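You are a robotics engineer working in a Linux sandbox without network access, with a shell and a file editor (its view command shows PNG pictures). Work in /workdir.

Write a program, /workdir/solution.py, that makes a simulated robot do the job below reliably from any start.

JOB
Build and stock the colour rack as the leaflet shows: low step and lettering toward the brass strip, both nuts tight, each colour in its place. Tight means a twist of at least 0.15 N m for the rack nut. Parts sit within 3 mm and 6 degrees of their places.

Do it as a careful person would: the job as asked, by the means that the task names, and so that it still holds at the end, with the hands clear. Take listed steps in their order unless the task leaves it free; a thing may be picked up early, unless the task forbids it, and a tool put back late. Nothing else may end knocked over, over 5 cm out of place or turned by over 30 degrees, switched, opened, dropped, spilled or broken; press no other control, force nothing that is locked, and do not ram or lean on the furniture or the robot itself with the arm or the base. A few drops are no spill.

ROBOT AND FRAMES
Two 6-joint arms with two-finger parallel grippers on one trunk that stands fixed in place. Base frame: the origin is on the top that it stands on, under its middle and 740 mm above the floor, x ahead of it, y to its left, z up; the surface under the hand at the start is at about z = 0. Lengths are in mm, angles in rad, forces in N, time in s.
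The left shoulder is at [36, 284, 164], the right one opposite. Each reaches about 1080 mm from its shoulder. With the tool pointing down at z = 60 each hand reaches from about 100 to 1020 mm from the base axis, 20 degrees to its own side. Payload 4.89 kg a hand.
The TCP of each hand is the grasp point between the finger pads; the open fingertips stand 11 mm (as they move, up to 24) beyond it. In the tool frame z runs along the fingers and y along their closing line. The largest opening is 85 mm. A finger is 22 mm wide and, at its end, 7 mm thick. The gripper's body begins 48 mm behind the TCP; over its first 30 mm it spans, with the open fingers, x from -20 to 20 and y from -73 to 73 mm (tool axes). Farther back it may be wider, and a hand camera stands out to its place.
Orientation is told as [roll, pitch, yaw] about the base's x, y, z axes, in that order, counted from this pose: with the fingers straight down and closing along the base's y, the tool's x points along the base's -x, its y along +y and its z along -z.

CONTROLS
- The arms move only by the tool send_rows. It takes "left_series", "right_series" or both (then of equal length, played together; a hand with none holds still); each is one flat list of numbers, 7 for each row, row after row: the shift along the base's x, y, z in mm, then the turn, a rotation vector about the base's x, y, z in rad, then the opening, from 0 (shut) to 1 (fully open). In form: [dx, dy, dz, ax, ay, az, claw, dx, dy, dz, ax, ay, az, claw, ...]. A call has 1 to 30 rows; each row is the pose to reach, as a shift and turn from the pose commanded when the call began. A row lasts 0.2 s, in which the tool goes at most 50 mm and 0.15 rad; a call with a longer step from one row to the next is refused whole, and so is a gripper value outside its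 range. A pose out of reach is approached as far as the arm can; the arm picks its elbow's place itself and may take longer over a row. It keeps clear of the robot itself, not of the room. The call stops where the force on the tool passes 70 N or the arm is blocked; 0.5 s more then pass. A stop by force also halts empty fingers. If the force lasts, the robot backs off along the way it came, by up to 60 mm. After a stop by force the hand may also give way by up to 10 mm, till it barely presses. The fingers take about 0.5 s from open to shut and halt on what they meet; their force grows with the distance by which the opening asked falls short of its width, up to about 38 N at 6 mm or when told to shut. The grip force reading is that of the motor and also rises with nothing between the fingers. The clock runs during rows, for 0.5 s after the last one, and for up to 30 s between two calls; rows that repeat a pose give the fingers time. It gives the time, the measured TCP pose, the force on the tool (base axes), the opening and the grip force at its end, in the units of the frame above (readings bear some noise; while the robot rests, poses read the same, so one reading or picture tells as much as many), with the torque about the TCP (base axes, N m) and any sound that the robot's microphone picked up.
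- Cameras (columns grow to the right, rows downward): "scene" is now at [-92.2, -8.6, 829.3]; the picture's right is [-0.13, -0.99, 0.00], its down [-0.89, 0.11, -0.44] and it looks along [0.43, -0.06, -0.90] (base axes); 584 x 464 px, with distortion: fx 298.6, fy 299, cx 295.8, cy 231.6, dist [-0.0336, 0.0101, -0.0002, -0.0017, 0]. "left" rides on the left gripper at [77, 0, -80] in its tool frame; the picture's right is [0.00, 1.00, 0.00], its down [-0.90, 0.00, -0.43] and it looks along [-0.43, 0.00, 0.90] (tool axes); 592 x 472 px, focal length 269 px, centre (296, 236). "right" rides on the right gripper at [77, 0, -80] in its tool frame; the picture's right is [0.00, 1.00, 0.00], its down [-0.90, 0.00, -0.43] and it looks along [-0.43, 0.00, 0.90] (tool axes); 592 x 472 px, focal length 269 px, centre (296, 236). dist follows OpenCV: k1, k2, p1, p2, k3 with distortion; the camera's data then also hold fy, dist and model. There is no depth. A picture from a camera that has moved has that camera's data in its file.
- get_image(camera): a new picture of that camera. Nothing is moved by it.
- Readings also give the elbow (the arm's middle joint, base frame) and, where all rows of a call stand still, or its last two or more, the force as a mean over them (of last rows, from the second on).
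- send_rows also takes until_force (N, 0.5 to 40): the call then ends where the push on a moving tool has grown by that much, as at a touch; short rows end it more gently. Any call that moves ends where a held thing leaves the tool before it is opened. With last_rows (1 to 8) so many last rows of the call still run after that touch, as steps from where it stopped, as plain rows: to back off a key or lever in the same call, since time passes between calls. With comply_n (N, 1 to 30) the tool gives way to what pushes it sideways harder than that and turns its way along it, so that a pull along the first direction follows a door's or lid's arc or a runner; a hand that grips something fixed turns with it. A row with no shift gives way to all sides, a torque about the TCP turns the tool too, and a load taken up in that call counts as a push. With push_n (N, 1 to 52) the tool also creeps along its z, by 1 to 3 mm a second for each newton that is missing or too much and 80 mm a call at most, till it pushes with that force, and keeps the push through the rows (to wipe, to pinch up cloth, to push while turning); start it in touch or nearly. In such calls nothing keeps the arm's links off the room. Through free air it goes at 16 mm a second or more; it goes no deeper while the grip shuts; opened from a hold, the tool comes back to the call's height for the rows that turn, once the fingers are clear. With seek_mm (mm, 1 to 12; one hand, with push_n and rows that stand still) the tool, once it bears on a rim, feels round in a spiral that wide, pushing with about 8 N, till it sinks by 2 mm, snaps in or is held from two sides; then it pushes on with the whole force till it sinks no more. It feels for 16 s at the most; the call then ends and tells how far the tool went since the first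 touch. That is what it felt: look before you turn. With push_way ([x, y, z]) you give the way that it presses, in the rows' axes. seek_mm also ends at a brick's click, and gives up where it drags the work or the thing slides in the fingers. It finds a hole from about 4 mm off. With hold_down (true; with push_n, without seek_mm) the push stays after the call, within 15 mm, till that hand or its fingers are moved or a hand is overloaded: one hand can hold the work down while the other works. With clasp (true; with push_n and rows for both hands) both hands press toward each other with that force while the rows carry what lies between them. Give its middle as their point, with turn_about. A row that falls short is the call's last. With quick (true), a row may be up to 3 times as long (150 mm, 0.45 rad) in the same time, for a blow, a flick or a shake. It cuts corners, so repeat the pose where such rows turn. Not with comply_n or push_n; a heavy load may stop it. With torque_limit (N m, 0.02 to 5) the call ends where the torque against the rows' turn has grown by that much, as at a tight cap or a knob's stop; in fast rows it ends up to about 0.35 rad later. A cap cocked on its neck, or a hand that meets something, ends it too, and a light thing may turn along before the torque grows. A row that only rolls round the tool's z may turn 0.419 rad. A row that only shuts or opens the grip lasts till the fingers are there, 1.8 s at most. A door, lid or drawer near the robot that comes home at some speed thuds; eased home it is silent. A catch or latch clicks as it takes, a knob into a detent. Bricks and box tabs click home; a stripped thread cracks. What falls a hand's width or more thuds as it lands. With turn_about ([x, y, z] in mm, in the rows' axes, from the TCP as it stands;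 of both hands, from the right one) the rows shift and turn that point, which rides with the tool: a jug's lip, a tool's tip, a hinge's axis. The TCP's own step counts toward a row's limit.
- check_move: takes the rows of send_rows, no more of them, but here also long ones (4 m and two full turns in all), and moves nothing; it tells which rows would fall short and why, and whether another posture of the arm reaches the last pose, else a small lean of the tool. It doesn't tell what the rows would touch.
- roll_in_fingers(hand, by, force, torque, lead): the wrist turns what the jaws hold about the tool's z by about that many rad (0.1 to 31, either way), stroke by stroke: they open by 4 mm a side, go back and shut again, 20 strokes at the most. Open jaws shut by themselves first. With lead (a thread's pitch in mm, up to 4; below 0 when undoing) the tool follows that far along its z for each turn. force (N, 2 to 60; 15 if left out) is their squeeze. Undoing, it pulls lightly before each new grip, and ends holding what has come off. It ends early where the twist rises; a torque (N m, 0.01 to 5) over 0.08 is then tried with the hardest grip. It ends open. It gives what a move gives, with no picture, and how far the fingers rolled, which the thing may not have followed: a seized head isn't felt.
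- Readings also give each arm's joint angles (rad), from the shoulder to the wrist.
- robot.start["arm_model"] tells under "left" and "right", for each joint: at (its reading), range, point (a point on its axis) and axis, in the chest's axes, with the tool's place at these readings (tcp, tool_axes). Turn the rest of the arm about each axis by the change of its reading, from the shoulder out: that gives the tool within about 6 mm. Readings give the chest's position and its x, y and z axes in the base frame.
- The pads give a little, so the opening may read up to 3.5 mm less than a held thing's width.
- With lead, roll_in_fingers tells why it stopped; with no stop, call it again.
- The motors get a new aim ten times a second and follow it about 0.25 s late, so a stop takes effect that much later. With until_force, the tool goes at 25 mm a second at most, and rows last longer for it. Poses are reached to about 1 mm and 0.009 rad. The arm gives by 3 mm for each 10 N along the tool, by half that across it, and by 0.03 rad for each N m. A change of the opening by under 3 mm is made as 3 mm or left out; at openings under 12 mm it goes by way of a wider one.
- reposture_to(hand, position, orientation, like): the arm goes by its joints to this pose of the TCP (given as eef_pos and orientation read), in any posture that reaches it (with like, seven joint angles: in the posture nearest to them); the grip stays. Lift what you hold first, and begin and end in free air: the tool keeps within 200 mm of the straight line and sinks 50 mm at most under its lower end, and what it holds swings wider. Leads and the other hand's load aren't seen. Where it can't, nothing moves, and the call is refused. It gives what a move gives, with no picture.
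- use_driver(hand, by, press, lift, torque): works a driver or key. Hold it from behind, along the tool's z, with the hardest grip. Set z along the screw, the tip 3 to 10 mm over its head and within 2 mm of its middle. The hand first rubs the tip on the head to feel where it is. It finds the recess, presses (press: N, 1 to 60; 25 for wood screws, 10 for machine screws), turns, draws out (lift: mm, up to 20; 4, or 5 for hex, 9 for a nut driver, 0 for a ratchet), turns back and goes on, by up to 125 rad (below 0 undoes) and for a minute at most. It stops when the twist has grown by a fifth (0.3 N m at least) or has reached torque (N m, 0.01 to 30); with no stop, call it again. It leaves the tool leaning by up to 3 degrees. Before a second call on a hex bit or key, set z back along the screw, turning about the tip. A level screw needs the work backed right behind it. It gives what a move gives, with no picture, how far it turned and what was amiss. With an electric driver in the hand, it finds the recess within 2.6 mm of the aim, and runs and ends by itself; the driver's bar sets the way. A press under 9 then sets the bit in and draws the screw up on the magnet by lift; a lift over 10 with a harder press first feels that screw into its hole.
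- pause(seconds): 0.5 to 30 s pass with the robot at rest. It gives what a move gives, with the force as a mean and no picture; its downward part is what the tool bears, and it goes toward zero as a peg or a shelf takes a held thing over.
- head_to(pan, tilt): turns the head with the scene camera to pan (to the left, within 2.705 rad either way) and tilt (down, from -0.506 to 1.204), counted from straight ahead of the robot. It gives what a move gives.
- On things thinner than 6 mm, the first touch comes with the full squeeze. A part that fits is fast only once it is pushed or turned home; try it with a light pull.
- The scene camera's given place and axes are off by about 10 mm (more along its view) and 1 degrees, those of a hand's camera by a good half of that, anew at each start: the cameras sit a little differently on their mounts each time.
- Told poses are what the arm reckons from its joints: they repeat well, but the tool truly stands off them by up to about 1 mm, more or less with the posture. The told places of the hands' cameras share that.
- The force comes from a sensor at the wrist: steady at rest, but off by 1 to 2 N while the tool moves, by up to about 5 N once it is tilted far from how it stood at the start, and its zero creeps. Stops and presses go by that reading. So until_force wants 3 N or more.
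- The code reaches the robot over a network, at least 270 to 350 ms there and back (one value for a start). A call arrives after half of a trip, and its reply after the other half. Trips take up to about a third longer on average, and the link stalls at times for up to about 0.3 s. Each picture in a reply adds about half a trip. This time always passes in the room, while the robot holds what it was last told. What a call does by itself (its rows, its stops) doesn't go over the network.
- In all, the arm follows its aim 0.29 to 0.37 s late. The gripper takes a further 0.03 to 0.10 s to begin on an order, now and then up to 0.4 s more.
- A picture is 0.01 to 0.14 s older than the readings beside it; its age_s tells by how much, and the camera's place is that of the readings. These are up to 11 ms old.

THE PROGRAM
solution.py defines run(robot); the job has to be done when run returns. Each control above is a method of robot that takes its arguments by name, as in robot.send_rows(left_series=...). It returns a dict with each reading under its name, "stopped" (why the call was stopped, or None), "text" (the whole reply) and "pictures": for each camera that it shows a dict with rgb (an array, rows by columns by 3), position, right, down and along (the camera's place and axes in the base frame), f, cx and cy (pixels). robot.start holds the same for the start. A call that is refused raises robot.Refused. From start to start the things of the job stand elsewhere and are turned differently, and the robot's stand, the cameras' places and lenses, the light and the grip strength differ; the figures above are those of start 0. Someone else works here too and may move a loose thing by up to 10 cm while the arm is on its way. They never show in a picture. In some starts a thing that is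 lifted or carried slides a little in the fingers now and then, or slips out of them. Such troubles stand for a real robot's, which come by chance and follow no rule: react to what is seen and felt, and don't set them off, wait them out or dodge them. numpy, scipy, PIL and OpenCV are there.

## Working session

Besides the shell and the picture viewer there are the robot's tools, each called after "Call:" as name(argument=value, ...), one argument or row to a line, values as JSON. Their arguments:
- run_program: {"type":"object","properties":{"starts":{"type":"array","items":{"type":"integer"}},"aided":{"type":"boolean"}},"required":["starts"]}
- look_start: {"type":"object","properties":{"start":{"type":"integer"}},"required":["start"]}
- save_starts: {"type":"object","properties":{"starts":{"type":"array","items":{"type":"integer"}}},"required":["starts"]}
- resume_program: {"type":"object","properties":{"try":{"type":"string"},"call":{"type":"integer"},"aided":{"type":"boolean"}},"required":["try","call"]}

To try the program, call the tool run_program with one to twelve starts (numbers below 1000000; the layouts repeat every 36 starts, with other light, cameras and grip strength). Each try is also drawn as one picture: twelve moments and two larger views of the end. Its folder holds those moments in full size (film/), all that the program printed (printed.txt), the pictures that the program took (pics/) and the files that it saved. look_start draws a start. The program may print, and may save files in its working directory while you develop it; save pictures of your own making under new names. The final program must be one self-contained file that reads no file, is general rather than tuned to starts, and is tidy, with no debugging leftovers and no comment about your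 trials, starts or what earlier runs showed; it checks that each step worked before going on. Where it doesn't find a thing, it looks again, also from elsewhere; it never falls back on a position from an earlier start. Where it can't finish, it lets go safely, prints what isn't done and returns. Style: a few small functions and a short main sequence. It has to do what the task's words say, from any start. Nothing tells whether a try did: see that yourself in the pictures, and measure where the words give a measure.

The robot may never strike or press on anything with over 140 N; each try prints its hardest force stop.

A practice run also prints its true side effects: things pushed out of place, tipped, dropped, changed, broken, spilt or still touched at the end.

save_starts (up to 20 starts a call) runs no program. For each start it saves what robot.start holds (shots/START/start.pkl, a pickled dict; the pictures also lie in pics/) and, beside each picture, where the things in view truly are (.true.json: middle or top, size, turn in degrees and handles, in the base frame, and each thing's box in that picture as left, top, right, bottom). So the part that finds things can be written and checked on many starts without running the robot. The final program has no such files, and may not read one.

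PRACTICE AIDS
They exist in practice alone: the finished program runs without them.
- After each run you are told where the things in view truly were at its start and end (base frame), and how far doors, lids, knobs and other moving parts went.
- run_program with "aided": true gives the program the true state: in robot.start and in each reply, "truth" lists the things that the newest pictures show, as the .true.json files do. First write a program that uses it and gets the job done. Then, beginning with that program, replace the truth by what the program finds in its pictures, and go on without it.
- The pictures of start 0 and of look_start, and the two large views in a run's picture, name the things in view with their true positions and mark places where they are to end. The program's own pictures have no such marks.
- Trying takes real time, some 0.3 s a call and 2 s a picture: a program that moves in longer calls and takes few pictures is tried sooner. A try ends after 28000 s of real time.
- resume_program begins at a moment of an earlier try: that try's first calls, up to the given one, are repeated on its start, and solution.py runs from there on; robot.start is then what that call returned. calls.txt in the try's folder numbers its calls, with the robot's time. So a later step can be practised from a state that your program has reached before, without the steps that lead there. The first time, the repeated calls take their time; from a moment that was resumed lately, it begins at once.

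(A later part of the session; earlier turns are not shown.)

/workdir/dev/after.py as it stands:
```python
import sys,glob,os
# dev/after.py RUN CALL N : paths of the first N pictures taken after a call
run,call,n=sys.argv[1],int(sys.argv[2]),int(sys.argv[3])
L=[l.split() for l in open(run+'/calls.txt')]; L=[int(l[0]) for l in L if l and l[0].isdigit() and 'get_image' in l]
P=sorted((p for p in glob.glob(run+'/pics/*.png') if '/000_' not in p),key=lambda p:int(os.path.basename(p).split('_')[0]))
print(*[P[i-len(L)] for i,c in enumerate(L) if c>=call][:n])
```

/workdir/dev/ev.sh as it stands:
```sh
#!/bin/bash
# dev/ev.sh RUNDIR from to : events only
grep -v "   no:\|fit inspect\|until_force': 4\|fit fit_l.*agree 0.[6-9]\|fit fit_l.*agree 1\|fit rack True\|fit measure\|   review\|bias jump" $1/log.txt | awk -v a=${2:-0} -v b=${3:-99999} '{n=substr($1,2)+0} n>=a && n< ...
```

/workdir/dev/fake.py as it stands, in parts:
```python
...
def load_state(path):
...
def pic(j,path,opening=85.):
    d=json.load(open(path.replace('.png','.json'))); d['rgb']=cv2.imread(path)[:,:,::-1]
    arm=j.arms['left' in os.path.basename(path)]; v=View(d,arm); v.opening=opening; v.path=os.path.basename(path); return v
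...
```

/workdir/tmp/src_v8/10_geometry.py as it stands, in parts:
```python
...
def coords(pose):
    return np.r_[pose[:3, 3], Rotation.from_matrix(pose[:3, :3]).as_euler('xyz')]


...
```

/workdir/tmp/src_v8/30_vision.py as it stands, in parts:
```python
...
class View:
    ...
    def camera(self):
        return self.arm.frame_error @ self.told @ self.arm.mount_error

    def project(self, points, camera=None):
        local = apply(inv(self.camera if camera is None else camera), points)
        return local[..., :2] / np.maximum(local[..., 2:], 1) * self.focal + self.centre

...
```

Call:
run_program(
  starts=[87,88,89,90,91,92,93,94,95,59,36,42],
)

```text
start 87: the program ran to its end; ended at 1682 s after 608 calls; force stops 0; side effects: none; picture: runs/058_start87/film.png
truly, at the start (base frame, mm): marble plinth middle [412.0, -116.0, 9.0], turned -88.0 degrees; stepped side middle [355.0, 158.0, 62.0], turned -107.0 degrees; stepped side middle [339.0, 109.0, 62.0], turned -107.0 degrees; rack shelf middle [354.0, -314.0, 6.0], turned -1.0 degrees; rack shelf middle [436.0, -387.0, 6.0], turned 5.0 degrees; rack shelf middle [345.0, -476.0, 6.0], turned 5.0 degrees; back board middle [617.0, -391.0, 69.0], turned -90.0 degrees; gold glitter pot middle [222.0, -170.0, 13.0], turned 52.0 degrees; pink glitter pot middle [124.0, -158.0, 13.0], turned -63.0 degrees; silver glitter pot middle [185.0, -329.0, 13.0], turned -87.0 degrees; teal glitter pot middle [118.0, -35.0, 13.0], turned -130.0 degrees; black powder jar middle [260.0, -54.0, 21.0], turned 134.0 degrees; beige powder jar middle [197.0, 8.0, 21.0], turned 37.0 degrees; purple powder jar middle [166.0, 123.0, 21.0], turned -65.0 degrees; yellow powder jar middle [491.0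, 121.0, 21.0], turned 26.0 degrees; red lacquer bottle middle [282.0, 12.0, 34.0], turned 28.0 degrees
truly, at the end (base frame, mm): marble plinth middle [412.0, -116.0, 9.0], turned -88.0 degrees; stepped side middle [411.0, -3.0, 64.0], turned -88.0 degrees; stepped side middle [418.0, -230.0, 64.0], turned -88.0 degrees; rack shelf middle [358.0, -118.0, 44.0], turned -88.0 degrees; rack shelf middle [405.0, -117.0, 72.0], turned -88.0 degrees; rack shelf middle [452.0, -115.0, 99.0], turned -88.0 degrees; back board middle [485.0, -114.0, 139.0], turned -88.0 degrees; gold glitter pot middle [355.0, -43.0, 56.0], turned 55.0 degrees; pink glitter pot middle [358.0, -93.0, 56.0], turned -61.0 degrees; silver glitter pot middle [358.0, -143.0, 56.0], turned 50.0 degrees; teal glitter pot middle [359.0, -193.0, 56.0], turned 52.0 degrees; black powder jar middle [401.0, -42.0, 92.0], turned 135.0 degrees; beige powder jar middle [403.0, -92.0, 92.0], turned -6.0 degrees; purple powder jar middle [405.0, -142.0, 92.0], turned -63.0 degrees; yellow powder jar middle [407.0, -192.0, 92.0], turned 28.0 degrees; red lacquer bottle middle [449.0, -41.0, 133.0], turned 30.0 degrees
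The shelf: it is not where it was seen.
The rack is built and stocked.

start 88: the program ran to its end; ended at 1872 s after 661 calls; force stops 0; side effects: none; picture: runs/058_start88/film.png
truly, at the start (base frame, mm): marble plinth middle [426.0, -71.0, 9.0], turned -88.0 degrees; stepped side middle [364.0, 178.0, 62.0], turned -104.0 degrees; stepped side middle [352.0, 127.0, 62.0], turned -104.0 degrees; rack shelf middle [391.0, -511.0, 6.0], turned -173.0 degrees; rack shelf middle [252.0, -337.0, 6.0], turned -5.0 degrees; rack shelf middle [392.0, -435.0, 6.0], turned 0.0 degrees; back board middle [588.0, -325.0, 69.0], turned -104.0 degrees; gold glitter pot middle [286.0, -157.0, 13.0], turned 161.0 degrees; pink glitter pot middle [175.0, -90.0, 13.0], turned -13.0 degrees; silver glitter pot middle [170.0, 218.0, 13.0], turned -116.0 degrees; teal glitter pot middle [168.0, 109.0, 13.0], turned -21.0 degrees; black powder jar middle [208.0, 305.0, 21.0], turned -10.0 degrees; beige powder jar middle [540.0, 328.0, 21.0], turned -177.0 degrees; purple powder jar middle [293.0, 285.0, 21.0], turned 7.0 degrees; yellow powder jar middle [425.0, 335.0, 21.0], turned -157.0 degrees; red lacquer bottle middle [367.0, 385.0, 34.0], turned -95.0 degrees
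truly, at the end (base frame, mm): marble plinth middle [426.0, -71.0, 9.0], turned -88.0 degrees; stepped side middle [433.0, -185.0, 64.0], turned -88.0 degrees; stepped side middle [424.0, 43.0, 64.0], turned -88.0 degrees; rack shelf middle [466.0, -69.0, 99.0], turned -88.0 degrees; rack shelf middle [372.0, -73.0, 44.0], turned -88.0 degrees; rack shelf middle [419.0, -72.0, 72.0], turned 92.0 degrees; back board middle [499.0, -69.0, 139.0], turned -88.0 degrees; gold glitter pot middle [368.0, 1.0, 56.0], turned 163.0 degrees; pink glitter pot middle [371.0, -49.0, 56.0], turned -11.0 degrees; silver glitter pot middle [372.0, -98.0, 56.0], turned -114.0 degrees; teal glitter pot middle [374.0, -149.0, 56.0], turned -20.0 degrees; black powder jar middle [415.0, 3.0, 92.0], turned -8.0 degrees; beige powder jar middle [418.0, -47.0, 92.0], turned -152.0 degrees; purple powder jar middle [420.0, -97.0, 92.0], turned 10.0 degrees; yellow powder jar middle [421.0, -147.0, 92.0], turned -156.0 degrees; red lacquer bottle middle [463.0, 6.0, 133.0], turned -94.0 degrees
The green bottle: the right hand did not arrive: stopped in row 4 (right hand): the held thing left the tool; the commanded pose is now the measured one.
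The rack is built and stocked.

start 89: the program ran to its end; ended at 1717 s after 663 calls; force stops 0; side effects: none; picture: runs/058_start89/film.png
truly, at the start (base frame, mm): marble plinth middle [405.0, -71.0, 9.0], turned -98.0 degrees; stepped side middle [363.0, 170.0, 62.0], turned -85.0 degrees; stepped side middle [367.0, 118.0, 62.0], turned -85.0 degrees; rack shelf middle [297.0, -270.0, 6.0], turned -2.0 degrees; rack shelf middle [353.0, -334.0, 6.0], turned 0.0 degrees; rack shelf middle [275.0, -421.0, 6.0], turned -2.0 degrees; back board middle [565.0, -350.0, 69.0], turned -94.0 degrees; gold glitter pot middle [120.0, -11.0, 13.0], turned -139.0 degrees; pink glitter pot middle [264.0, 21.0, 13.0], turned -170.0 degrees; silver glitter pot middle [168.0, -77.0, 13.0], turned -26.0 degrees; teal glitter pot middle [130.0, -181.0, 13.0], turned -80.0 degrees; black powder jar middle [44.0, 130.0, 21.0], turned 3.0 degrees; beige powder jar middle [209.0, 93.0, 21.0], turned 34.0 degrees; purple powder jar middle [235.0, 310.0, 21.0], turned 4.0 degrees; yellow powder jar middle [178.0, 178.0, 21.0], turned -111.0 degrees; red lacquer bottle middle [252.0, 251.0, 34.0], turned 0.0 degrees
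truly, at the end (base frame, mm): marble plinth middle [405.0, -71.0, 9.0], turned -98.0 degrees; stepped side middle [423.0, 41.0, 64.0], turned -98.0 degrees; stepped side middle [392.0, -185.0, 64.0], turned -98.0 degrees; rack shelf middle [351.0, -64.0, 44.0], turned -98.0 degrees; rack shelf middle [398.0, -70.0, 72.0], turned -98.0 degrees; rack shelf middle [444.0, -78.0, 99.0], turned 82.0 degrees; back board middle [478.0, -82.0, 139.0], turned -98.0 degrees; gold glitter pot middle [361.0, 11.0, 56.0], turned 32.0 degrees; pink glitter pot middle [354.0, -39.0, 56.0], turned -178.0 degrees; silver glitter pot middle [348.0, -89.0, 56.0], turned -34.0 degrees; teal glitter pot middle [341.0, -138.0, 56.0], turned -88.0 degrees; black powder jar middle [408.0, 4.0, 92.0], turned -5.0 degrees; beige powder jar middle [401.0, -46.0, 92.0], turned 26.0 degrees; purple powder jar middle [394.0, -95.0, 92.0], turned -4.0 degrees; yellow powder jar middle [387.0, -144.0, 92.0], turned -119.0 degrees; red lacquer bottle middle [454.0, -4.0, 133.0], turned -7.0 degrees
The rack is built and stocked.

start 90: the program ran to its end; ended at 1819 s after 684 calls; force stops 0; side effects: none; picture: runs/058_start90/film.png
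truly, at the start (base frame, mm): marble plinth middle [409.0, -160.0, 9.0], turned -85.0 degrees; stepped side middle [335.0, 86.0, 62.0], turned -84.0 degrees; stepped side middle [341.0, 34.0, 62.0], turned -84.0 degrees; rack shelf middle [388.0, -350.0, 6.0], turned -4.0 degrees; rack shelf middle [269.0, -431.0, 6.0], turned -175.0 degrees; rack shelf middle [362.0, -534.0, 6.0], turned 3.0 degrees; back board middle [651.0, -395.0, 69.0], turned -88.0 degrees; gold glitter pot middle [154.0, -19.0, 13.0], turned -130.0 degrees; pink glitter pot middle [174.0, -248.0, 13.0], turned 64.0 degrees; silver glitter pot middle [260.0, -280.0, 13.0], turned 67.0 degrees; teal glitter pot middle [109.0, -287.0, 13.0], turned -116.0 degrees; black powder jar middle [429.0, 185.0, 21.0], turned -72.0 degrees; beige powder jar middle [252.0, -109.0, 21.0], turned -80.0 degrees; purple powder jar middle [198.0, 314.0, 21.0], turned 69.0 degrees; yellow powder jar middle [143.0, 230.0, 21.0], turned -89.0 degrees; red lacquer bottle middle [359.0, 151.0, 34.0], turned 10.0 degrees
truly, at the end (base frame, mm): marble plinth middle [409.0, -160.0, 9.0], turned -85.0 degrees; stepped side middle [402.0, -46.0, 64.0], turned -85.0 degrees; stepped side middle [422.0, -273.0, 64.0], turned -85.0 degrees; rack shelf middle [355.0, -164.0, 44.0], turned -85.0 degrees; rack shelf middle [402.0, -160.0, 72.0], turned 95.0 degrees; rack shelf middle [449.0, -157.0, 99.0], turned -85.0 degrees; back board middle [482.0, -153.0, 139.0], turned -85.0 degrees; gold glitter pot middle [349.0, -89.0, 56.0], turned 77.0 degrees; pink glitter pot middle [353.0, -139.0, 56.0], turned 69.0 degrees; silver glitter pot middle [357.0, -189.0, 56.0], turned 72.0 degrees; teal glitter pot middle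 [361.0, -239.0, 56.0], turned -21.0 degrees; black powder jar middle [395.0, -85.0, 92.0], turned -68.0 degrees; beige powder jar middle [400.0, -135.0, 92.0], turned -76.0 degrees; purple powder jar middle [404.0, -185.0, 92.0], turned 52.0 degrees; yellow powder jar middle [408.0, -235.0, 92.0], turned -84.0 degrees; red lacquer bottle middle [442.0, -83.0, 133.0], turned 15.0 degrees
The rack is built and stocked.

start 91: the program ran to its end; ended at 1839 s after 689 calls; force stops 0; side effects: none; picture: runs/058_start91/film.png
truly, at the start (base frame, mm): marble plinth middle [407.0, 35.0, 9.0], turned -92.0 degrees; stepped side middle [298.0, 280.0, 62.0], turned -94.0 degrees; stepped side middle [295.0, 228.0, 62.0], turned -94.0 degrees; rack shelf middle [335.0, -189.0, 6.0], turned 19.0 degrees; rack shelf middle [342.0, -423.0, 6.0], turned -24.0 degrees; rack shelf middle [379.0, -306.0, 6.0], turned -2.0 degrees; back board middle [637.0, -193.0, 69.0], turned -117.0 degrees; gold glitter pot middle [161.0, -80.0, 13.0], turned 125.0 degrees; pink glitter pot middle [264.0, -54.0, 13.0], turned -72.0 degrees; silver glitter pot middle [217.0, 81.0, 13.0], turned 138.0 degrees; teal glitter pot middle [173.0, -14.0, 13.0], turned 117.0 degrees; black powder jar middle [140.0, 176.0, 21.0], turned 67.0 degrees; purple powder jar middle [335.0, 362.0, 21.0], turned -96.0 degrees; yellow powder jar middle [233.0, 350.0, 21.0], turned -98.0 degrees; orange lacquer bottle middle [325.0, 431.0, 34.0], turned 132.0 degrees; green lacquer bottle middle [469.0, 428.0, 34.0], turned 63.0 degrees
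truly, at the end (base frame, mm): marble plinth middle [407.0, 35.0, 9.0], turned -92.0 degrees; stepped side middle [413.0, 149.0, 64.0], turned -92.0 degrees; stepped side middle [407.0, -79.0, 64.0], turned -92.0 degrees; rack shelf middle [353.0, 37.0, 44.0], turned -91.0 degrees; rack shelf middle [447.0, 34.0, 99.0], turned 89.0 degrees; rack shelf middle [400.0, 35.0, 72.0], turned -91.0 degrees; back board middle [480.0, 33.0, 139.0], turned -91.0 degrees; gold glitter pot middle [354.0, 111.0, 56.0], turned 123.0 degrees; pink glitter pot middle [353.0, 62.0, 56.0], turned -74.0 degrees; silver glitter pot middle [353.0, 11.0, 56.0], turned 136.0 degrees; teal glitter pot middle [351.0, -38.0, 56.0], turned 70.0 degrees; black powder jar middle [401.0, 110.0, 92.0], turned 66.0 degrees; beige powder jar middle [400.0, 60.0, 92.0], turned 0.0 degrees; purple powder jar middle [399.0, 10.0, 92.0], turned -100.0 degrees; yellow powder jar middle [398.0, -40.0, 92.0], turned -122.0 degrees; red lacquer bottle middle [448.0, 109.0, 133.0], turned 127.0 degrees
The green bottle: the left hand did not arrive: stopped in row 10 (left hand): the held thing left the tool; the commanded pose is now the measured one.
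The rack is built and stocked.

start 92: the program ran to its end; ended at 1806 s after 649 calls; force stops 0; side effects: none; picture: runs/058_start92/film.png
truly, at the start (base frame, mm): marble plinth middle [387.0, -76.0, 9.0], turned -95.0 degrees; stepped side middle [340.0, 167.0, 62.0], turned -85.0 degrees; stepped side middle [345.0, 115.0, 62.0], turned -85.0 degrees; rack shelf middle [374.0, -261.0, 6.0], turned -2.0 degrees; rack shelf middle [296.0, -349.0, 6.0], turned 3.0 degrees; rack shelf middle [277.0, -486.0, 6.0], turned 3.0 degrees; back board middle [598.0, -336.0, 69.0], turned -66.0 degrees; gold glitter pot middle [234.0, -39.0, 13.0], turned -141.0 degrees; pink glitter pot middle [124.0, 91.0, 13.0], turned -40.0 degrees; silver glitter pot middle [250.0, -166.0, 13.0], turned 159.0 degrees; teal glitter pot middle [124.0, -62.0, 13.0], turned 152.0 degrees; black powder jar middle [181.0, 189.0, 21.0], turned 67.0 degrees; beige powder jar middle [516.0, 324.0, 21.0], turned -118.0 degrees; purple powder jar middle [219.0, 267.0, 21.0], turned -21.0 degrees; yellow powder jar middle [231.0, 371.0, 21.0], turned 0.0 degrees; red lacquer bottle middle [327.0, 250.0, 34.0], turned -83.0 degrees
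truly, at the end (base frame, mm): marble plinth middle [387.0, -76.0, 9.0], turned -95.0 degrees; stepped side middle [380.0, -190.0, 64.0], turned -96.0 degrees; stepped side middle [401.0, 37.0, 64.0], turned -95.0 degrees; rack shelf middle [334.0, -71.0, 44.0], turned -95.0 degrees; rack shelf middle [380.0, -75.0, 72.0], turned -95.0 degrees; rack shelf middle [428.0, -80.0, 99.0], turned 85.0 degrees; back board middle [461.0, -83.0, 139.0], turned -95.0 degrees; gold glitter pot middle [341.0, 4.0, 56.0], turned -147.0 degrees; pink glitter pot middle [336.0, -46.0, 56.0], turned -44.0 degrees; silver glitter pot middle [332.0, -96.0, 56.0], turned 154.0 degrees; teal glitter pot middle [327.0, -145.0, 56.0], turned 12.0 degrees; black powder jar middle [386.0, -1.0, 92.0], turned 62.0 degrees; beige powder jar middle [383.0, -51.0, 92.0], turned -101.0 degrees; purple powder jar middle [378.0, -100.0, 92.0], turned -26.0 degrees; yellow powder jar middle [374.0, -150.0, 92.0], turned -50.0 degrees; red lacquer bottle middle [434.0, -5.0, 133.0], turned -88.0 degrees
The rack is built and stocked.

start 93: the program ran to its end; ended at 1695 s after 645 calls; force stops 0; side effects: none; picture: runs/058_start93/film.png
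truly, at the start (base frame, mm): marble plinth middle [362.0, -99.0, 9.0], turned -94.0 degrees; stepped side middle [289.0, 131.0, 62.0], turned -90.0 degrees; stepped side middle [289.0, 79.0, 62.0], turned -90.0 degrees; rack shelf middle [236.0, -299.0, 6.0], turned 2.0 degrees; rack shelf middle [371.0, -364.0, 6.0], turned 1.0 degrees; rack shelf middle [291.0, -477.0, 6.0], turned -157.0 degrees; back board middle [554.0, -380.0, 69.0], turned -99.0 degrees; gold glitter pot middle [219.0, -104.0, 13.0], turned 124.0 degrees; pink glitter pot middle [216.0, -214.0, 13.0], turned 99.0 degrees; silver glitter pot middle [156.0, -166.0, 13.0], turned 6.0 degrees; teal glitter pot middle [159.0, 148.0, 13.0], turned 83.0 degrees; black powder jar middle [315.0, 244.0, 21.0], turned -146.0 degrees; beige powder jar middle [156.0, -44.0, 21.0], turned 35.0 degrees; purple powder jar middle [75.0, -73.0, 21.0], turned -45.0 degrees; yellow powder jar middle [418.0, 130.0, 21.0], turned -21.0 degrees; red lacquer bottle middle [283.0, 324.0, 34.0], turned -133.0 degrees
truly, at the end (base frame, mm): marble plinth middle [362.0, -99.0, 9.0], turned -94.0 degrees; stepped side middle [356.0, -213.0, 64.0], turned -95.0 degrees; stepped side middle [373.0, 14.0, 64.0], turned -95.0 degrees; rack shelf middle [308.0, -95.0, 44.0], turned -95.0 degrees; rack shelf middle [355.0, -99.0, 72.0], turned 86.0 degrees; rack shelf middle [402.0, -103.0, 99.0], turned -94.0 degrees; back board middle [435.0, -106.0, 139.0], turned -94.0 degrees; gold glitter pot middle [313.0, -20.0, 56.0], turned 119.0 degrees; pink glitter pot middle [309.0, -69.0, 56.0], turned 94.0 degrees; silver glitter pot middle [305.0, -120.0, 56.0], turned 1.0 degrees; teal glitter pot middle [302.0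, -170.0, 56.0], turned 78.0 degrees; black powder jar middle [360.0, -24.0, 92.0], turned -151.0 degrees; beige powder jar middle [357.0, -74.0, 92.0], turned 7.0 degrees; purple powder jar middle [352.0, -123.0, 92.0], turned -140.0 degrees; yellow powder jar middle [348.0, -173.0, 92.0], turned -27.0 degrees; red lacquer bottle middle [407.0, -28.0, 133.0], turned -138.0 degrees
The shelf: it is not where it was seen.
The rack is built and stocked.

start 94: the program ran to its end; ended at 1991 s after 739 calls; force stops 0; side effects: none; picture: runs/058_start94/film.png
truly, at the start (base frame, mm): marble plinth middle [368.0, -98.0, 9.0], turned -90.0 degrees; stepped side middle [286.0, 153.0, 62.0], turned -92.0 degrees; stepped side middle [284.0, 101.0, 62.0], turned -92.0 degrees; rack shelf middle [286.0, -305.0, 6.0], turned -5.0 degrees; rack shelf middle [303.0, -388.0, 6.0], turned -4.0 degrees; rack shelf middle [330.0, -511.0, 6.0], turned 23.0 degrees; back board middle [536.0, -360.0, 69.0], turned -116.0 degrees; gold glitter pot middle [129.0, 21.0, 13.0], turned 124.0 degrees; pink glitter pot middle [238.0, -38.0, 13.0], turned 90.0 degrees; silver glitter pot middle [184.0, -155.0, 13.0], turned 50.0 degrees; teal glitter pot middle [145.0, 82.0, 13.0], turned 166.0 degrees; black powder jar middle [341.0, 219.0, 21.0], turned 68.0 degrees; beige powder jar middle [94.0, 266.0, 21.0], turned -126.0 degrees; purple powder jar middle [118.0, 168.0, 21.0], turned -121.0 degrees; yellow powder jar middle [54.0, 67.0, 21.0], turned -21.0 degrees; red lacquer bottle middle [429.0, 199.0, 34.0], turned -60.0 degrees
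truly, at the end (base frame, mm): marble plinth middle [368.0, -98.0, 9.0], turned -90.0 degrees; stepped side middle [370.0, 16.0, 64.0], turned -90.0 degrees; stepped side middle [371.0, -211.0, 64.0], turned -90.0 degrees; rack shelf middle [314.0, -98.0, 44.0], turned -90.0 degrees; rack shelf middle [361.0, -98.0, 72.0], turned -90.0 degrees; rack shelf middle [408.0, -98.0, 99.0], turned 90.0 degrees; back board middle [441.0, -98.0, 139.0], turned -90.0 degrees; gold glitter pot middle [312.0, -24.0, 56.0], turned -101.0 degrees; pink glitter pot middle [313.0, -73.0, 56.0], turned 90.0 degrees; silver glitter pot middle [313.0, -124.0, 56.0], turned 51.0 degrees; teal glitter pot middle [313.0, -174.0, 56.0], turned -171.0 degrees; black powder jar middle [360.0, -23.0, 92.0], turned 68.0 degrees; beige powder jar middle [361.0, -73.0, 92.0], turned 144.0 degrees; purple powder jar middle [360.0, -122.0, 92.0], turned -121.0 degrees; yellow powder jar middle [360.0, -173.0, 92.0], turned 69.0 degrees; red lacquer bottle middle [407.0, -22.0, 133.0], turned -60.0 degrees
The nut: it is not where it was seen.
The nut: it is not where it was seen.
The rack is built and stocked.

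start 95: the program ran to its end; ended at 1863 s after 691 calls; force stops 0; side effects: none; picture: runs/058_start95/film.png
truly, at the start (base frame, mm): marble plinth middle [370.0, 45.0, 9.0], turned -89.0 degrees; stepped side middle [303.0, 287.0, 62.0], turned -94.0 degrees; stepped side middle [300.0, 235.0, 62.0], turned -94.0 degrees; rack shelf middle [317.0, -162.0, 6.0], turned 2.0 degrees; rack shelf middle [303.0, -280.0, 6.0], turned -14.0 degrees; rack shelf middle [396.0, -447.0, 6.0], turned 177.0 degrees; back board middle [509.0, -218.0, 69.0], turned -95.0 degrees; gold glitter pot middle [221.0, -53.0, 13.0], turned 33.0 degrees; pink glitter pot middle [125.0, -89.0, 13.0], turned -113.0 degrees; teal glitter pot middle [192.0, 155.0, 13.0], turned 156.0 degrees; black powder jar middle [133.0, 195.0, 21.0], turned 5.0 degrees; beige powder jar middle [427.0, 303.0, 21.0], turned 88.0 degrees; purple powder jar middle [101.0, 63.0, 21.0], turned -79.0 degrees; yellow powder jar middle [409.0, 417.0, 21.0], turned -64.0 degrees; red lacquer bottle middle [235.0, 368.0, 34.0], turned 167.0 degrees; orange lacquer bottle middle [489.0, 425.0, 34.0], turned -71.0 degrees
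truly, at the end (base frame, mm): marble plinth middle [370.0, 45.0, 9.0], turned -89.0 degrees; stepped side middle [371.0, 159.0, 64.0], turned -89.0 degrees; stepped side middle [375.0, -69.0, 64.0], turned -89.0 degrees; rack shelf middle [316.0, 44.0, 44.0], turned -89.0 degrees; rack shelf middle [363.0, 45.0, 72.0], turned -89.0 degrees; rack shelf middle [410.0, 46.0, 99.0], turned -89.0 degrees; back board middle [444.0, 47.0, 139.0], turned -89.0 degrees; gold glitter pot middle [315.0, 119.0, 56.0], turned 34.0 degrees; pink glitter pot middle [316.0, 69.0, 56.0], turned -113.0 degrees; silver glitter pot middle [316.0, 19.0, 56.0], turned -24.0 degrees; teal glitter pot middle [317.0, -31.0, 56.0], turned 157.0 degrees; black powder jar middle [361.0, 120.0, 92.0], turned 5.0 degrees; beige powder jar middle [363.0, 70.0, 92.0], turned 89.0 degrees; purple powder jar middle [363.0, 20.0, 92.0], turned 34.0 degrees; yellow powder jar middle [364.0, -30.0, 92.0], turned -63.0 degrees; red lacquer bottle middle [409.0, 121.0, 133.0], turned 78.0 degrees
The rack is built and stocked.

start 59: the program ran to its end; ended at 1835 s after 680 calls; force stops 0; side effects: none; picture: runs/058_start59/film.png
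truly, at the start (base frame, mm): marble plinth middle [370.0, 45.0, 9.0], turned -89.0 degrees; stepped side middle [303.0, 287.0, 62.0], turned -94.0 degrees; stepped side middle [300.0, 235.0, 62.0], turned -94.0 degrees; rack shelf middle [317.0, -162.0, 6.0], turned 2.0 degrees; rack shelf middle [303.0, -280.0, 6.0], turned -14.0 degrees; rack shelf middle [396.0, -447.0, 6.0], turned 177.0 degrees; back board middle [509.0, -218.0, 69.0], turned -95.0 degrees; gold glitter pot middle [221.0, -53.0, 13.0], turned 33.0 degrees; pink glitter pot middle [125.0, -89.0, 13.0], turned -113.0 degrees; teal glitter pot middle [192.0, 155.0, 13.0], turned 156.0 degrees; black powder jar middle [133.0, 195.0, 21.0], turned 5.0 degrees; beige powder jar middle [427.0, 303.0, 21.0], turned 88.0 degrees; purple powder jar middle [101.0, 63.0, 21.0], turned -79.0 degrees; yellow powder jar middle [409.0, 417.0, 21.0], turned -64.0 degrees; red lacquer bottle middle [235.0, 368.0, 34.0], turned 167.0 degrees; orange lacquer bottle middle [489.0, 425.0, 34.0], turned -71.0 degrees
truly, at the end (base frame, mm): marble plinth middle [370.0, 45.0, 9.0], turned -89.0 degrees; stepped side middle [371.0, 159.0, 64.0], turned -89.0 degrees; stepped side middle [375.0, -69.0, 64.0], turned -89.0 degrees; rack shelf middle [316.0, 44.0, 44.0], turned -89.0 degrees; rack shelf middle [364.0, 45.0, 72.0], turned -89.0 degrees; rack shelf middle [411.0, 46.0, 99.0], turned -89.0 degrees; back board middle [444.0, 46.0, 139.0], turned -89.0 degrees; gold glitter pot middle [315.0, 119.0, 56.0], turned 34.0 degrees; pink glitter pot middle [315.0, 69.0, 56.0], turned -113.0 degrees; silver glitter pot middle [316.0, 19.0, 56.0], turned -23.0 degrees; teal glitter pot middle [317.0, -30.0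, 56.0], turned 156.0 degrees; black powder jar middle [362.0, 120.0, 92.0], turned 6.0 degrees; beige powder jar middle [363.0, 69.0, 92.0], turned 89.0 degrees; purple powder jar middle [363.0, 19.0, 92.0], turned 35.0 degrees; yellow powder jar middle [364.0, -31.0, 92.0], turned -62.0 degrees; red lacquer bottle middle [409.0, 121.0, 133.0], turned 78.0 degrees
The rack is built and stocked.

start 36: the program ran to its end; ended at 1793 s after 674 calls; force stops 0; side effects: none; picture: runs/058_start36/film.png
truly, at the start (base frame, mm): marble plinth middle [376.0, -5.0, 9.0], turned -90.0 degrees; stepped side middle [272.0, 231.0, 62.0], turned -84.0 degrees; stepped side middle [278.0, 179.0, 62.0], turned -84.0 degrees; rack shelf middle [294.0, -215.0, 6.0], turned -1.0 degrees; rack shelf middle [592.0, -329.0, 6.0], turned -85.0 degrees; rack shelf middle [297.0, -460.0, 6.0], turned 42.0 degrees; back board middle [494.0, -285.0, 69.0], turned -90.0 degrees; gold glitter pot middle [195.0, -8.0, 13.0], turned -155.0 degrees; pink glitter pot middle [270.0, -299.0, 13.0], turned -161.0 degrees; silver glitter pot middle [153.0, 163.0, 13.0], turned 66.0 degrees; teal glitter pot middle [448.0, 182.0, 13.0], turned 117.0 degrees; black powder jar middle [282.0, 441.0, 21.0], turned -134.0 degrees; beige powder jar middle [189.0, 307.0, 21.0], turned 95.0 degrees; purple powder jar middle [76.0, 57.0, 21.0], turned -98.0 degrees; yellow powder jar middle [258.0, 362.0, 21.0], turned 25.0 degrees; red lacquer bottle middle [451.0, 267.0, 34.0], turned 9.0 degrees
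truly, at the end (base frame, mm): marble plinth middle [376.0, -5.0, 9.0], turned -90.0 degrees; stepped side middle [379.0, 109.0, 64.0], turned -90.0 degrees; stepped side middle [378.0, -118.0, 64.0], turned -90.0 degrees; rack shelf middle [321.0, -4.0, 44.0], turned -90.0 degrees; rack shelf middle [369.0, -4.0, 72.0], turned 90.0 degrees; rack shelf middle [416.0, -5.0, 99.0], turned 90.0 degrees; back board middle [449.0, -5.0, 139.0], turned -90.0 degrees; gold glitter pot middle [321.0, 71.0, 56.0], turned -110.0 degrees; pink glitter pot middle [321.0, 20.0, 56.0], turned -162.0 degrees; silver glitter pot middle [321.0, -29.0, 56.0], turned 66.0 degrees; teal glitter pot middle [320.0, -80.0, 56.0], turned 162.0 degrees; black powder jar middle [368.0, 71.0, 92.0], turned 113.0 degrees; beige powder jar middle [369.0, 21.0, 92.0], turned 72.0 degrees; purple powder jar middle [368.0, -29.0, 92.0], turned -9.0 degrees; yellow powder jar middle [368.0, -79.0, 92.0], turned 24.0 degrees; red lacquer bottle middle [416.0, 70.0, 133.0], turned 8.0 degrees
The rack is built and stocked.

start 42: the program ran to its end; ended at 2232 s after 777 calls; force stops 0; side effects: none; picture: runs/058_start42/film.png
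truly, at the start (base frame, mm): marble plinth middle [330.0, -71.0, 9.0], turned -83.0 degrees; stepped side middle [266.0, 175.0, 62.0], turned -80.0 degrees; stepped side middle [275.0, 124.0, 62.0], turned -80.0 degrees; rack shelf middle [324.0, -259.0, 6.0], turned 2.0 degrees; rack shelf middle [286.0, -339.0, 6.0], turned 0.0 degrees; rack shelf middle [297.0, -410.0, 6.0], turned 1.0 degrees; back board middle [524.0, -308.0, 69.0], turned -72.0 degrees; gold glitter pot middle [408.0, 138.0, 13.0], turned -180.0 degrees; pink glitter pot middle [188.0, -1.0, 13.0], turned -25.0 degrees; silver glitter pot middle [150.0, -190.0, 13.0], turned -127.0 degrees; teal glitter pot middle [123.0, -97.0, 13.0], turned 115.0 degrees; black powder jar middle [206.0, 271.0, 21.0], turned -4.0 degrees; purple powder jar middle [439.0, 258.0, 21.0], turned 178.0 degrees; yellow powder jar middle [-9.0, 122.0, 21.0], turned -16.0 degrees; red lacquer bottle middle [258.0, 269.0, 34.0], turned -55.0 degrees; orange lacquer bottle middle [354.0, 333.0, 34.0], turned 3.0 degrees
truly, at the end (base frame, mm): marble plinth middle [330.0, -71.0, 9.0], turned -83.0 degrees; stepped side middle [347.0, -184.0, 64.0], turned -83.0 degrees; stepped side middle [319.0, 42.0, 64.0], turned -83.0 degrees; rack shelf middle [276.0, -78.0, 44.0], turned -83.0 degrees; rack shelf middle [323.0, -72.0, 72.0], turned -83.0 degrees; rack shelf middle [370.0, -66.0, 100.0], turned 97.0 degrees; back board middle [524.0, -308.0, 69.0], turned -72.0 degrees; gold glitter pot middle [408.0, 138.0, 13.0], turned -180.0 degrees; pink glitter pot middle [188.0, -1.0, 13.0], turned -25.0 degrees; silver glitter pot middle [150.0, -190.0, 13.0], turned -127.0 degrees; teal glitter pot middle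 [123.0, -97.0, 13.0], turned 115.0 degrees; black powder jar middle [206.0, 271.0, 21.0], turned -4.0 degrees; beige powder jar middle [229.0, 413.0, 21.0], turned -62.0 degrees; purple powder jar middle [439.0, 258.0, 21.0], turned 178.0 degrees; yellow powder jar middle [-9.0, 122.0, 21.0], turned -16.0 degrees; red lacquer bottle middle [258.0, 269.0, 34.0], turned -55.0 degrees
The side: the left hand did not arrive: stopped in row 4 (left hand): the held thing left the tool; the commanded pose is now the measured one.
The nut: the right hand did not arrive: stopped in row 5 (right hand): the held thing left the tool; the commanded pose is now the measured one.
The nut: it is out of reach.
The nut: it is out of reach.
The nut: it is out of reach.
The nut: it is out of reach.
The nut: it is out of reach.
The nut: it is out of reach.
The nut: it is out of reach.
The nut: it is out of reach.
The nut: it is out of reach.
The nut: it is out of reach.
Stopped: the rack cannot be built without the nut.
Not in the rack: nut, back board, red bottle, orange bottle, green bottle, blue bottle, black jar, beige jar, purple jar, yellow jar, gold pot, pink pot, silver pot, teal pot
```

```bash
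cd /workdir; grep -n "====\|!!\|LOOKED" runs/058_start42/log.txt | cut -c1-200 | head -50
```

```text
3:[72 127s] ==== part 0 side
16:[103 211s] ==== part 1 side
22:[114 232s] !! lift the left hand did not arrive: stopped in row 4 (left hand): the held thing left the tool; the commanded pose is now the measured one
25:[133 293s]  LOOKED side [273.89 124.58  61.5 ] tilt 0 truth None
39:[165 362s] ==== part 2 shelf
55:[199 431s] ==== part 3 shelf
108:[270 538s] ==== part 4 shelf
162:[343 635s] ==== part 5 nut
180:[370 864s] ==== part 6 nut
195:[414 988s]  LOOKED nut [454.08 153.65   6.5 ] tilt 0 truth None
202:[430 1027s] !! travel the right hand did not arrive: stopped in row 5 (right hand): the held thing left the tool; the commanded pose is now the measured one
209:[465 1130s]  LOOKED nut [476.75  92.53  12.82] tilt 154 truth None
210:[465 1130s] !! plan it is out of reach
217:[493 1231s]  LOOKED nut [476.8   92.58  12.71] tilt 154 truth None
218:[493 1231s] !! plan it is out of reach
227:[541 1386s]  LOOKED nut [478.26  92.66   8.98] tilt 23 truth None
228:[541 1386s] !! plan it is out of reach
235:[569 1498s]  LOOKED nut [476.61  92.36  13.02] tilt 154 truth None
236:[569 1498s] !! plan it is out of reach
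243:[597 1601s]  LOOKED nut [476.66  92.49  12.96] tilt 154 truth None
244:[597 1601s] !! plan it is out of reach
253:[645 1757s]  LOOKED nut [478.06  92.58   9.33] tilt 22 truth None
254:[645 1757s] !! plan it is out of reach
261:[673 1869s]  LOOKED nut [476.58  92.5   12.8 ] tilt 154 truth None
262:[673 1869s] !! plan it is out of reach
269:[701 1967s]  LOOKED nut [476.88  92.7   12.61] tilt 155 truth None
270:[701 1967s] !! plan it is out of reach
279:[749 2119s]  LOOKED nut [478.19  92.63   9.34] tilt 24 truth None
280:[749 2119s] !! plan it is out of reach
287:[777 2232s]  LOOKED nut [476.7   92.54  12.63] tilt 155 truth None
288:[777 2232s] !! plan it is out of reach
```

View /workdir/runs/058_start42/film.png

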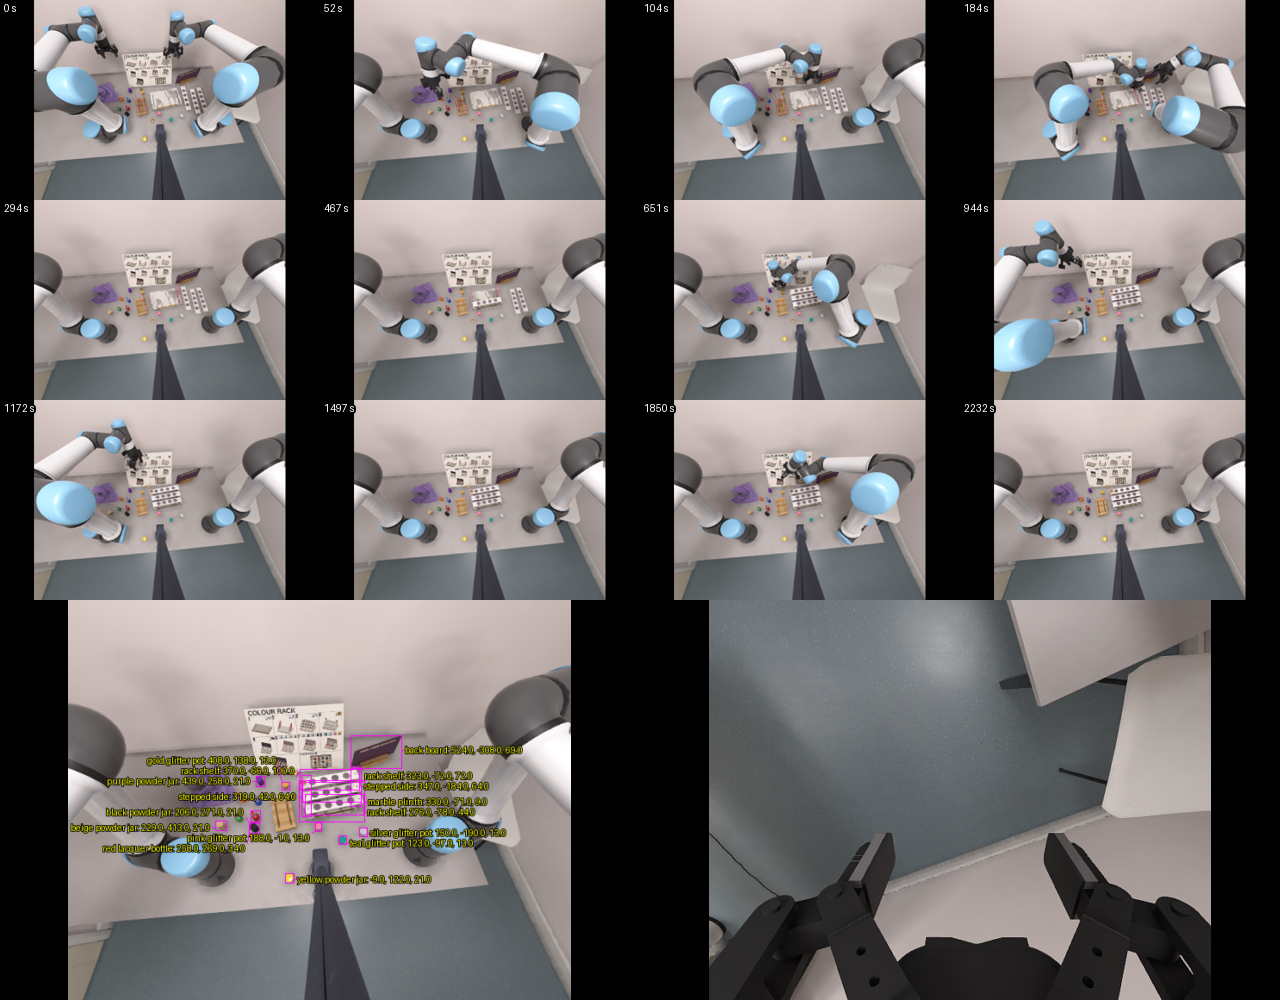

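```bash
cd /workdir && W=220 dev/ev.sh runs/058_start42 370 470; ls runs/058_start42/f046*; python3 dev/after.py runs/058_start42 455 5
```

```text
[370 864s] seated [-0.19 -0.69 -0. 0. 0. 0. ]
[370 864s] ==== part 6 nut
[373 887s] plan right hand [139.23 55.54 27.41 0. -0.25 2.75] w 22.6 goal [448.56 153.24 27.41 0. -0.25 0. ]
[380 898s] picked, opening 22.8 F [-0.4, 0.7, 0.5]
[386 915s] lower: True calls 2 [0.4 0.17 0.16] F [0.6, 0.2, 0.7]
[402 958s] find nut True (array([453.71, 154.45, 7.27]), 'tilt 0.28')
[414 988s] LOOKED nut [454.08 153.65 6.5 ] tilt 0 truth None
[419 1009s] plan right hand [454.08 153.65 27.94 0. 0. -0.09] w 22.6 goal [ 382.04 -178.79 134.36 0. 0. 0.12]
[426 1020s] picked, opening 22.4 F [-0.4, 0.5, 2.2]
[430 1027s] send_rows {} z 162.5 F [0.2, 0.0, -0.4] open 14.8 row 5 the held thing left the tool {'heard': 'thud'} 
[430 1027s] !! travel the right hand did not arrive: row 5 the held thing left the tool
[447 1070s] find nut True (array([477.35, 92.9 , 6.5 ]), 'tilt 0.00')
[461 1113s] fit fit_loose nut left agree 0.43 [1.36 1.39 0. ] [0. 0. 0.]
[465 1130s] LOOKED nut [476.75 92.53 12.82] tilt 154 truth None
[465 1130s] !! plan it is out of reach
runs/058_start42/f0461_fit_level_nut.jpg
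runs/058_start42/f0461_fit_loose_nut.jpg
runs/058_start42/pics/515_right.png runs/058_start42/pics/523_left.png runs/058_start42/pics/526_left.png runs/058_start42/pics/530_left.png runs/058_start42/pics/533_left.png
```

```bash
cd /workdir && python3 - <<'E'
exec(open('dev/fake.py').read())
j=load_state('runs/058_start42/state06.pkl')
from PIL import Image
ims=[]
for n in ['523_left','526_left','530_left']:
    v=pic(j,'runs/058_start42/pics/%s.png'%n)
    p=v.project(np.array([[476.7,92.5,12.]]))[0]
    im=Image.open('runs/058_start42/pics/%s.png'%n).crop((int(p[0]-70),int(p[1]-70),int(p[0]+70),int(p[1]+70))).resize((490,490),Image.BICUBIC).rotate(180)
    ims.append(np.array(im)[:,:,:3]); print(n,v.camera[:3,3])
Image.fromarray(np.hstack(ims)).save('tmp/m.png')
w=j.world
print(coords(w.plinth.pose))
b=w.backdrop; d=np.linalg.norm(b-(476.7,92.5,12),axis=1); print(b[d.argsort()[:5]],np.sort(d)[:5])
E
```

```text
523_left [375.622 179.814 334.527]
526_left [373.832   8.6   334.191]
530_left [543.892 207.185 334.08 ]
[327.059 -70.282   1.416   0.      0.      0.121]
[[484.559  95.285  13.507]
 [484.549  81.543  13.507]
 [484.559  95.285   0.507]
 [484.559  95.285  26.507]
 [484.549  81.543   0.507]] [ 8.473 13.562 14.199 16.733 17.713]
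```

View /workdir/tmp/m.png

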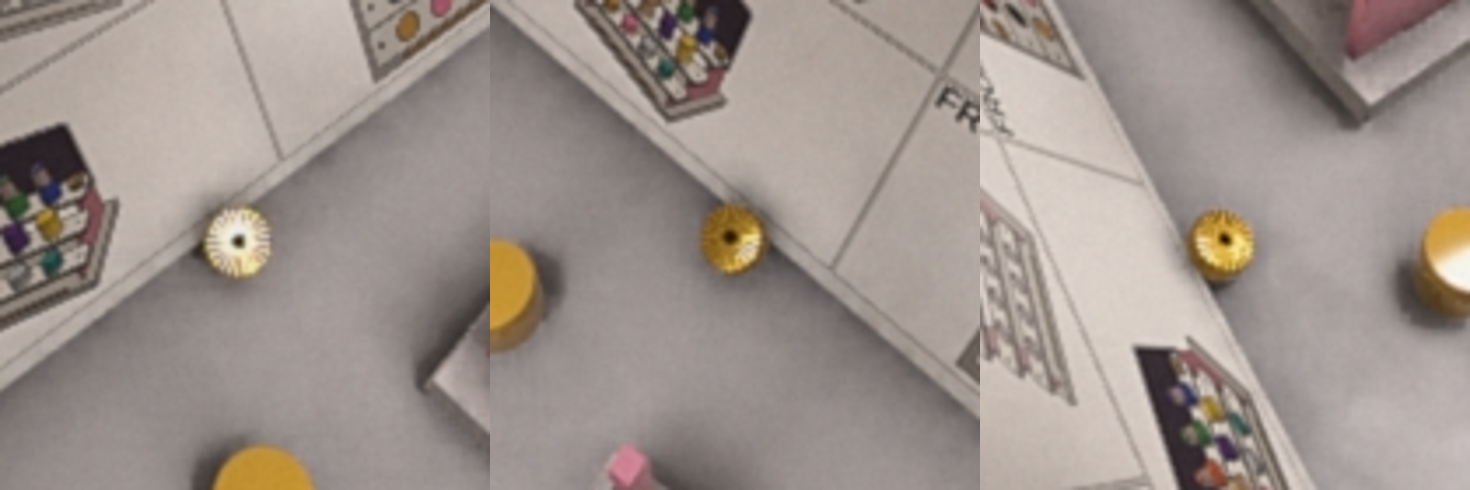

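```bash
cd /workdir && sed -n 200,230p runs/058_start42/log.txt | cut -c1-200; cat dev/fake.py; sed -n 440,470p runs/058_start42/calls.txt | cut -c1-150
```

```text
[426 1020s]  picked, opening 22.4 F [-0.4, 0.5, 2.2]
[430 1027s]    send_rows {} z 162.5 F [0.2, 0.0, -0.4] open 14.8 stopped in row 5 (right hand): the held thing left the tool; the commanded pose is now the measured one {'heard': 'thud'} 
[430 1027s] !! travel the right hand did not arrive: stopped in row 5 (right hand): the held thing left the tool; the commanded pose is now the measured one
[447 1070s] find nut True (array([477.35,  92.9 ,   6.5 ]), 'tilt 0.00')
[461 1113s]    fit fit_loose nut left agree 0.43 [1.36 1.39 0.  ] [0. 0. 0.]
[461 1113s]    fit fit_loose nut left agree 0.71 [ 0.61 -0.35 -6.32] [-128. -428.    0.]
[461 1113s]    fit fit_level nut left agree 0.72 [ 0.   -0.01 -0.  ] [0. 0. 2.]
[461 1113s]    fit fit_loose nut left agree 0.70 [ 0.6  -0.36 -2.34] [-129. -422.    0.]
[461 1113s]    fit fit_level nut left agree 0.71 [-0.   -0.01  0.  ] [0. 0. 1.]
[465 1130s]  LOOKED nut [476.75  92.53  12.82] tilt 154 truth None
[465 1130s] !! plan it is out of reach
[475 1172s] find nut True (array([477.5 ,  92.96,   6.5 ]), 'tilt 0.00')
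[489 1214s]    fit fit_loose nut left agree 0.44 [1.01 1.17 0.  ] [0. 0. 0.]
[489 1214s]    fit fit_loose nut left agree 0.71 [ 0.72 -0.36 -6.21] [-110. -445.    0.]
[489 1214s]    fit fit_level nut left agree 0.74 [ 0.02 -0.02 -0.  ] [-0.  0. 15.]
[489 1214s]    fit fit_loose nut left agree 0.73 [ 0.72 -0.38 -2.23] [-114. -440.    0.]
[489 1214s]    fit fit_level nut left agree 0.73 [ 0.   -0.02  0.  ] [0. 0. 6.]
[493 1231s]  LOOKED nut [476.8   92.58  12.71] tilt 154 truth None
[493 1231s] !! plan it is out of reach
[523 1318s] find nut False (array([476.8 ,  92.58,  12.71]), 'tilt 2.68')
[523 1318s] find nut True (array([477.89,  93.45,  10.71]), 'tilt 0.29')
[537 1368s]    fit fit_loose nut left agree 0.91 [-0.17 -0.8  -1.76] [-148.  -77.    0.]
[537 1368s]    fit fit_level nut left agree 0.90 [-0.01 -0.01  0.  ] [-0.  0. -5.]
[537 1368s]    fit fit_loose nut left agree 0.77 [ 0.68 -0.93 -2.47] [-112. -164.   -0.]
[537 1368s]    fit fit_level nut left agree 0.77 [ 0.   -0.01 -0.  ] [-0.  0.  9.]
[537 1368s]    fit fit_loose nut left agree 0.76 [ 0.68 -0.95  1.47] [-119. -167.   -0.]
[537 1368s]    fit fit_level nut left agree 0.79 [-0.01 -0.01 -0.  ] [-0.  0. -6.]
[541 1386s]  LOOKED nut [478.26  92.66   8.98] tilt 23 truth None
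[541 1386s] !! plan it is out of reach
[551 1439s] find nut True (array([477.45,  93.1 ,   6.5 ]), 'tilt 0.00')
[565 1481s]    fit fit_loose nut left agree 0.45 [1.11 1.   0.  ] [0. 0. 0.]
exec(open('/workdir/dev/off.py').read())
class FakeRobot:
    class Refused(Exception): pass
    def __init__(s): s.start=pickle.load(open('/workdir/shots/3/start.pkl','rb'))
    def check_move(s,**k): return {'text':'every row is in reach'}
def load_state(path):
    st=pickle.load(open(path,'rb')); j=Job(FakeRobot()); w=j.world; w.backdrop=st['fixed'][st['fixed'][:,0]>100]
    kinds={k.name:(k,s) for r,s in zip(ROWS,w.shelves) for k in r.values()}
    w.stock=[Part(kinds[n][0],pl,[kinds[n][1]]) for n,pl,_,_ in st['poses'][9:]]
    for p,(n,pl,pose,inst) in zip([w.plinth]+w.parts,st['poses']): p.pose,p.installed=pose,inst
    for a,d in zip(j.arms,st['arms']): a.__dict__.update(d)
    for p,h in zip(w.parts,st.get('homes',[])): p.home=h
    w.spots=st.get('spots',[level(p.home) for p in w.parts if p.installed and not p.kind.stand and p.home is not None])
    return j
import json
def pic(j,path,opening=85.):
    d=json.load(open(path.replace('.png','.json'))); d['rgb']=cv2.imread(path)[:,:,::-1]
    arm=j.arms['left' in os.path.basename(path)]; v=View(d,arm); v.opening=opening; v.path=os.path.basename(path); return v
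def survey_views(j,run):
    n=pickle.load(open(run+'/state00.pkl','rb'))['n']
    k=sum('get_image' in l and int(l.split()[0])<=n for l in open(run+'/calls.txt'))
    P=sorted((p for p in glob.glob(run+'/pics/*.png') if '/000_' not in p),key=lambda p:int(os.path.basename(p).split('_')[0]))[:k]
    return [pic(j,p).hide_hand() for p in P]
def picof(run,call):
    """path of the picture taken at a call number"""
    L=[l.split() for l in open(run+'/calls.txt')]; L=[int(l[0]) for l in L if l and l[0].isdigit() and 'get_image' in l]
    P=sorted((p for p in glob.glob(run+'/pics/*.png') if '/000_' not in p),key=lambda p:int(os.path.basename(p).split('_')[0]))
    return P[L.index(call)-len(L)]
440 1059.2 s send_rows
441 1059.6 s get_image
442 1060.1 s check_move
443 1063.9 s send_rows
444 1064.2 s get_image
445 1064.8 s check_move
446 1070.5 s send_rows
447 1070.9 s get_image
448 1072.7 s check_move
449 1077.1 s send_rows
450 1077.4 s get_image
451 1078.3 s check_move
452 1082.1 s send_rows
453 1082.5 s get_image
454 1083.3 s check_move
455 1090.4 s send_rows
456 1096.2 s send_rows
457 1096.8 s check_move
458 1104.3 s send_rows
459 1111.3 s send_rows
460 1112.9 s send_rows
461 1113.2 s get_image
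462 1114.5 s check_move
463 1121.5 s send_rows
464 1128.6 s send_rows
465 1130.2 s send_rows
466 1149.5 s check_move
467 1156.6 s send_rows
468 1160.8 s send_rows
469 1161.2 s get_image
470 1161.8 s check_move
```

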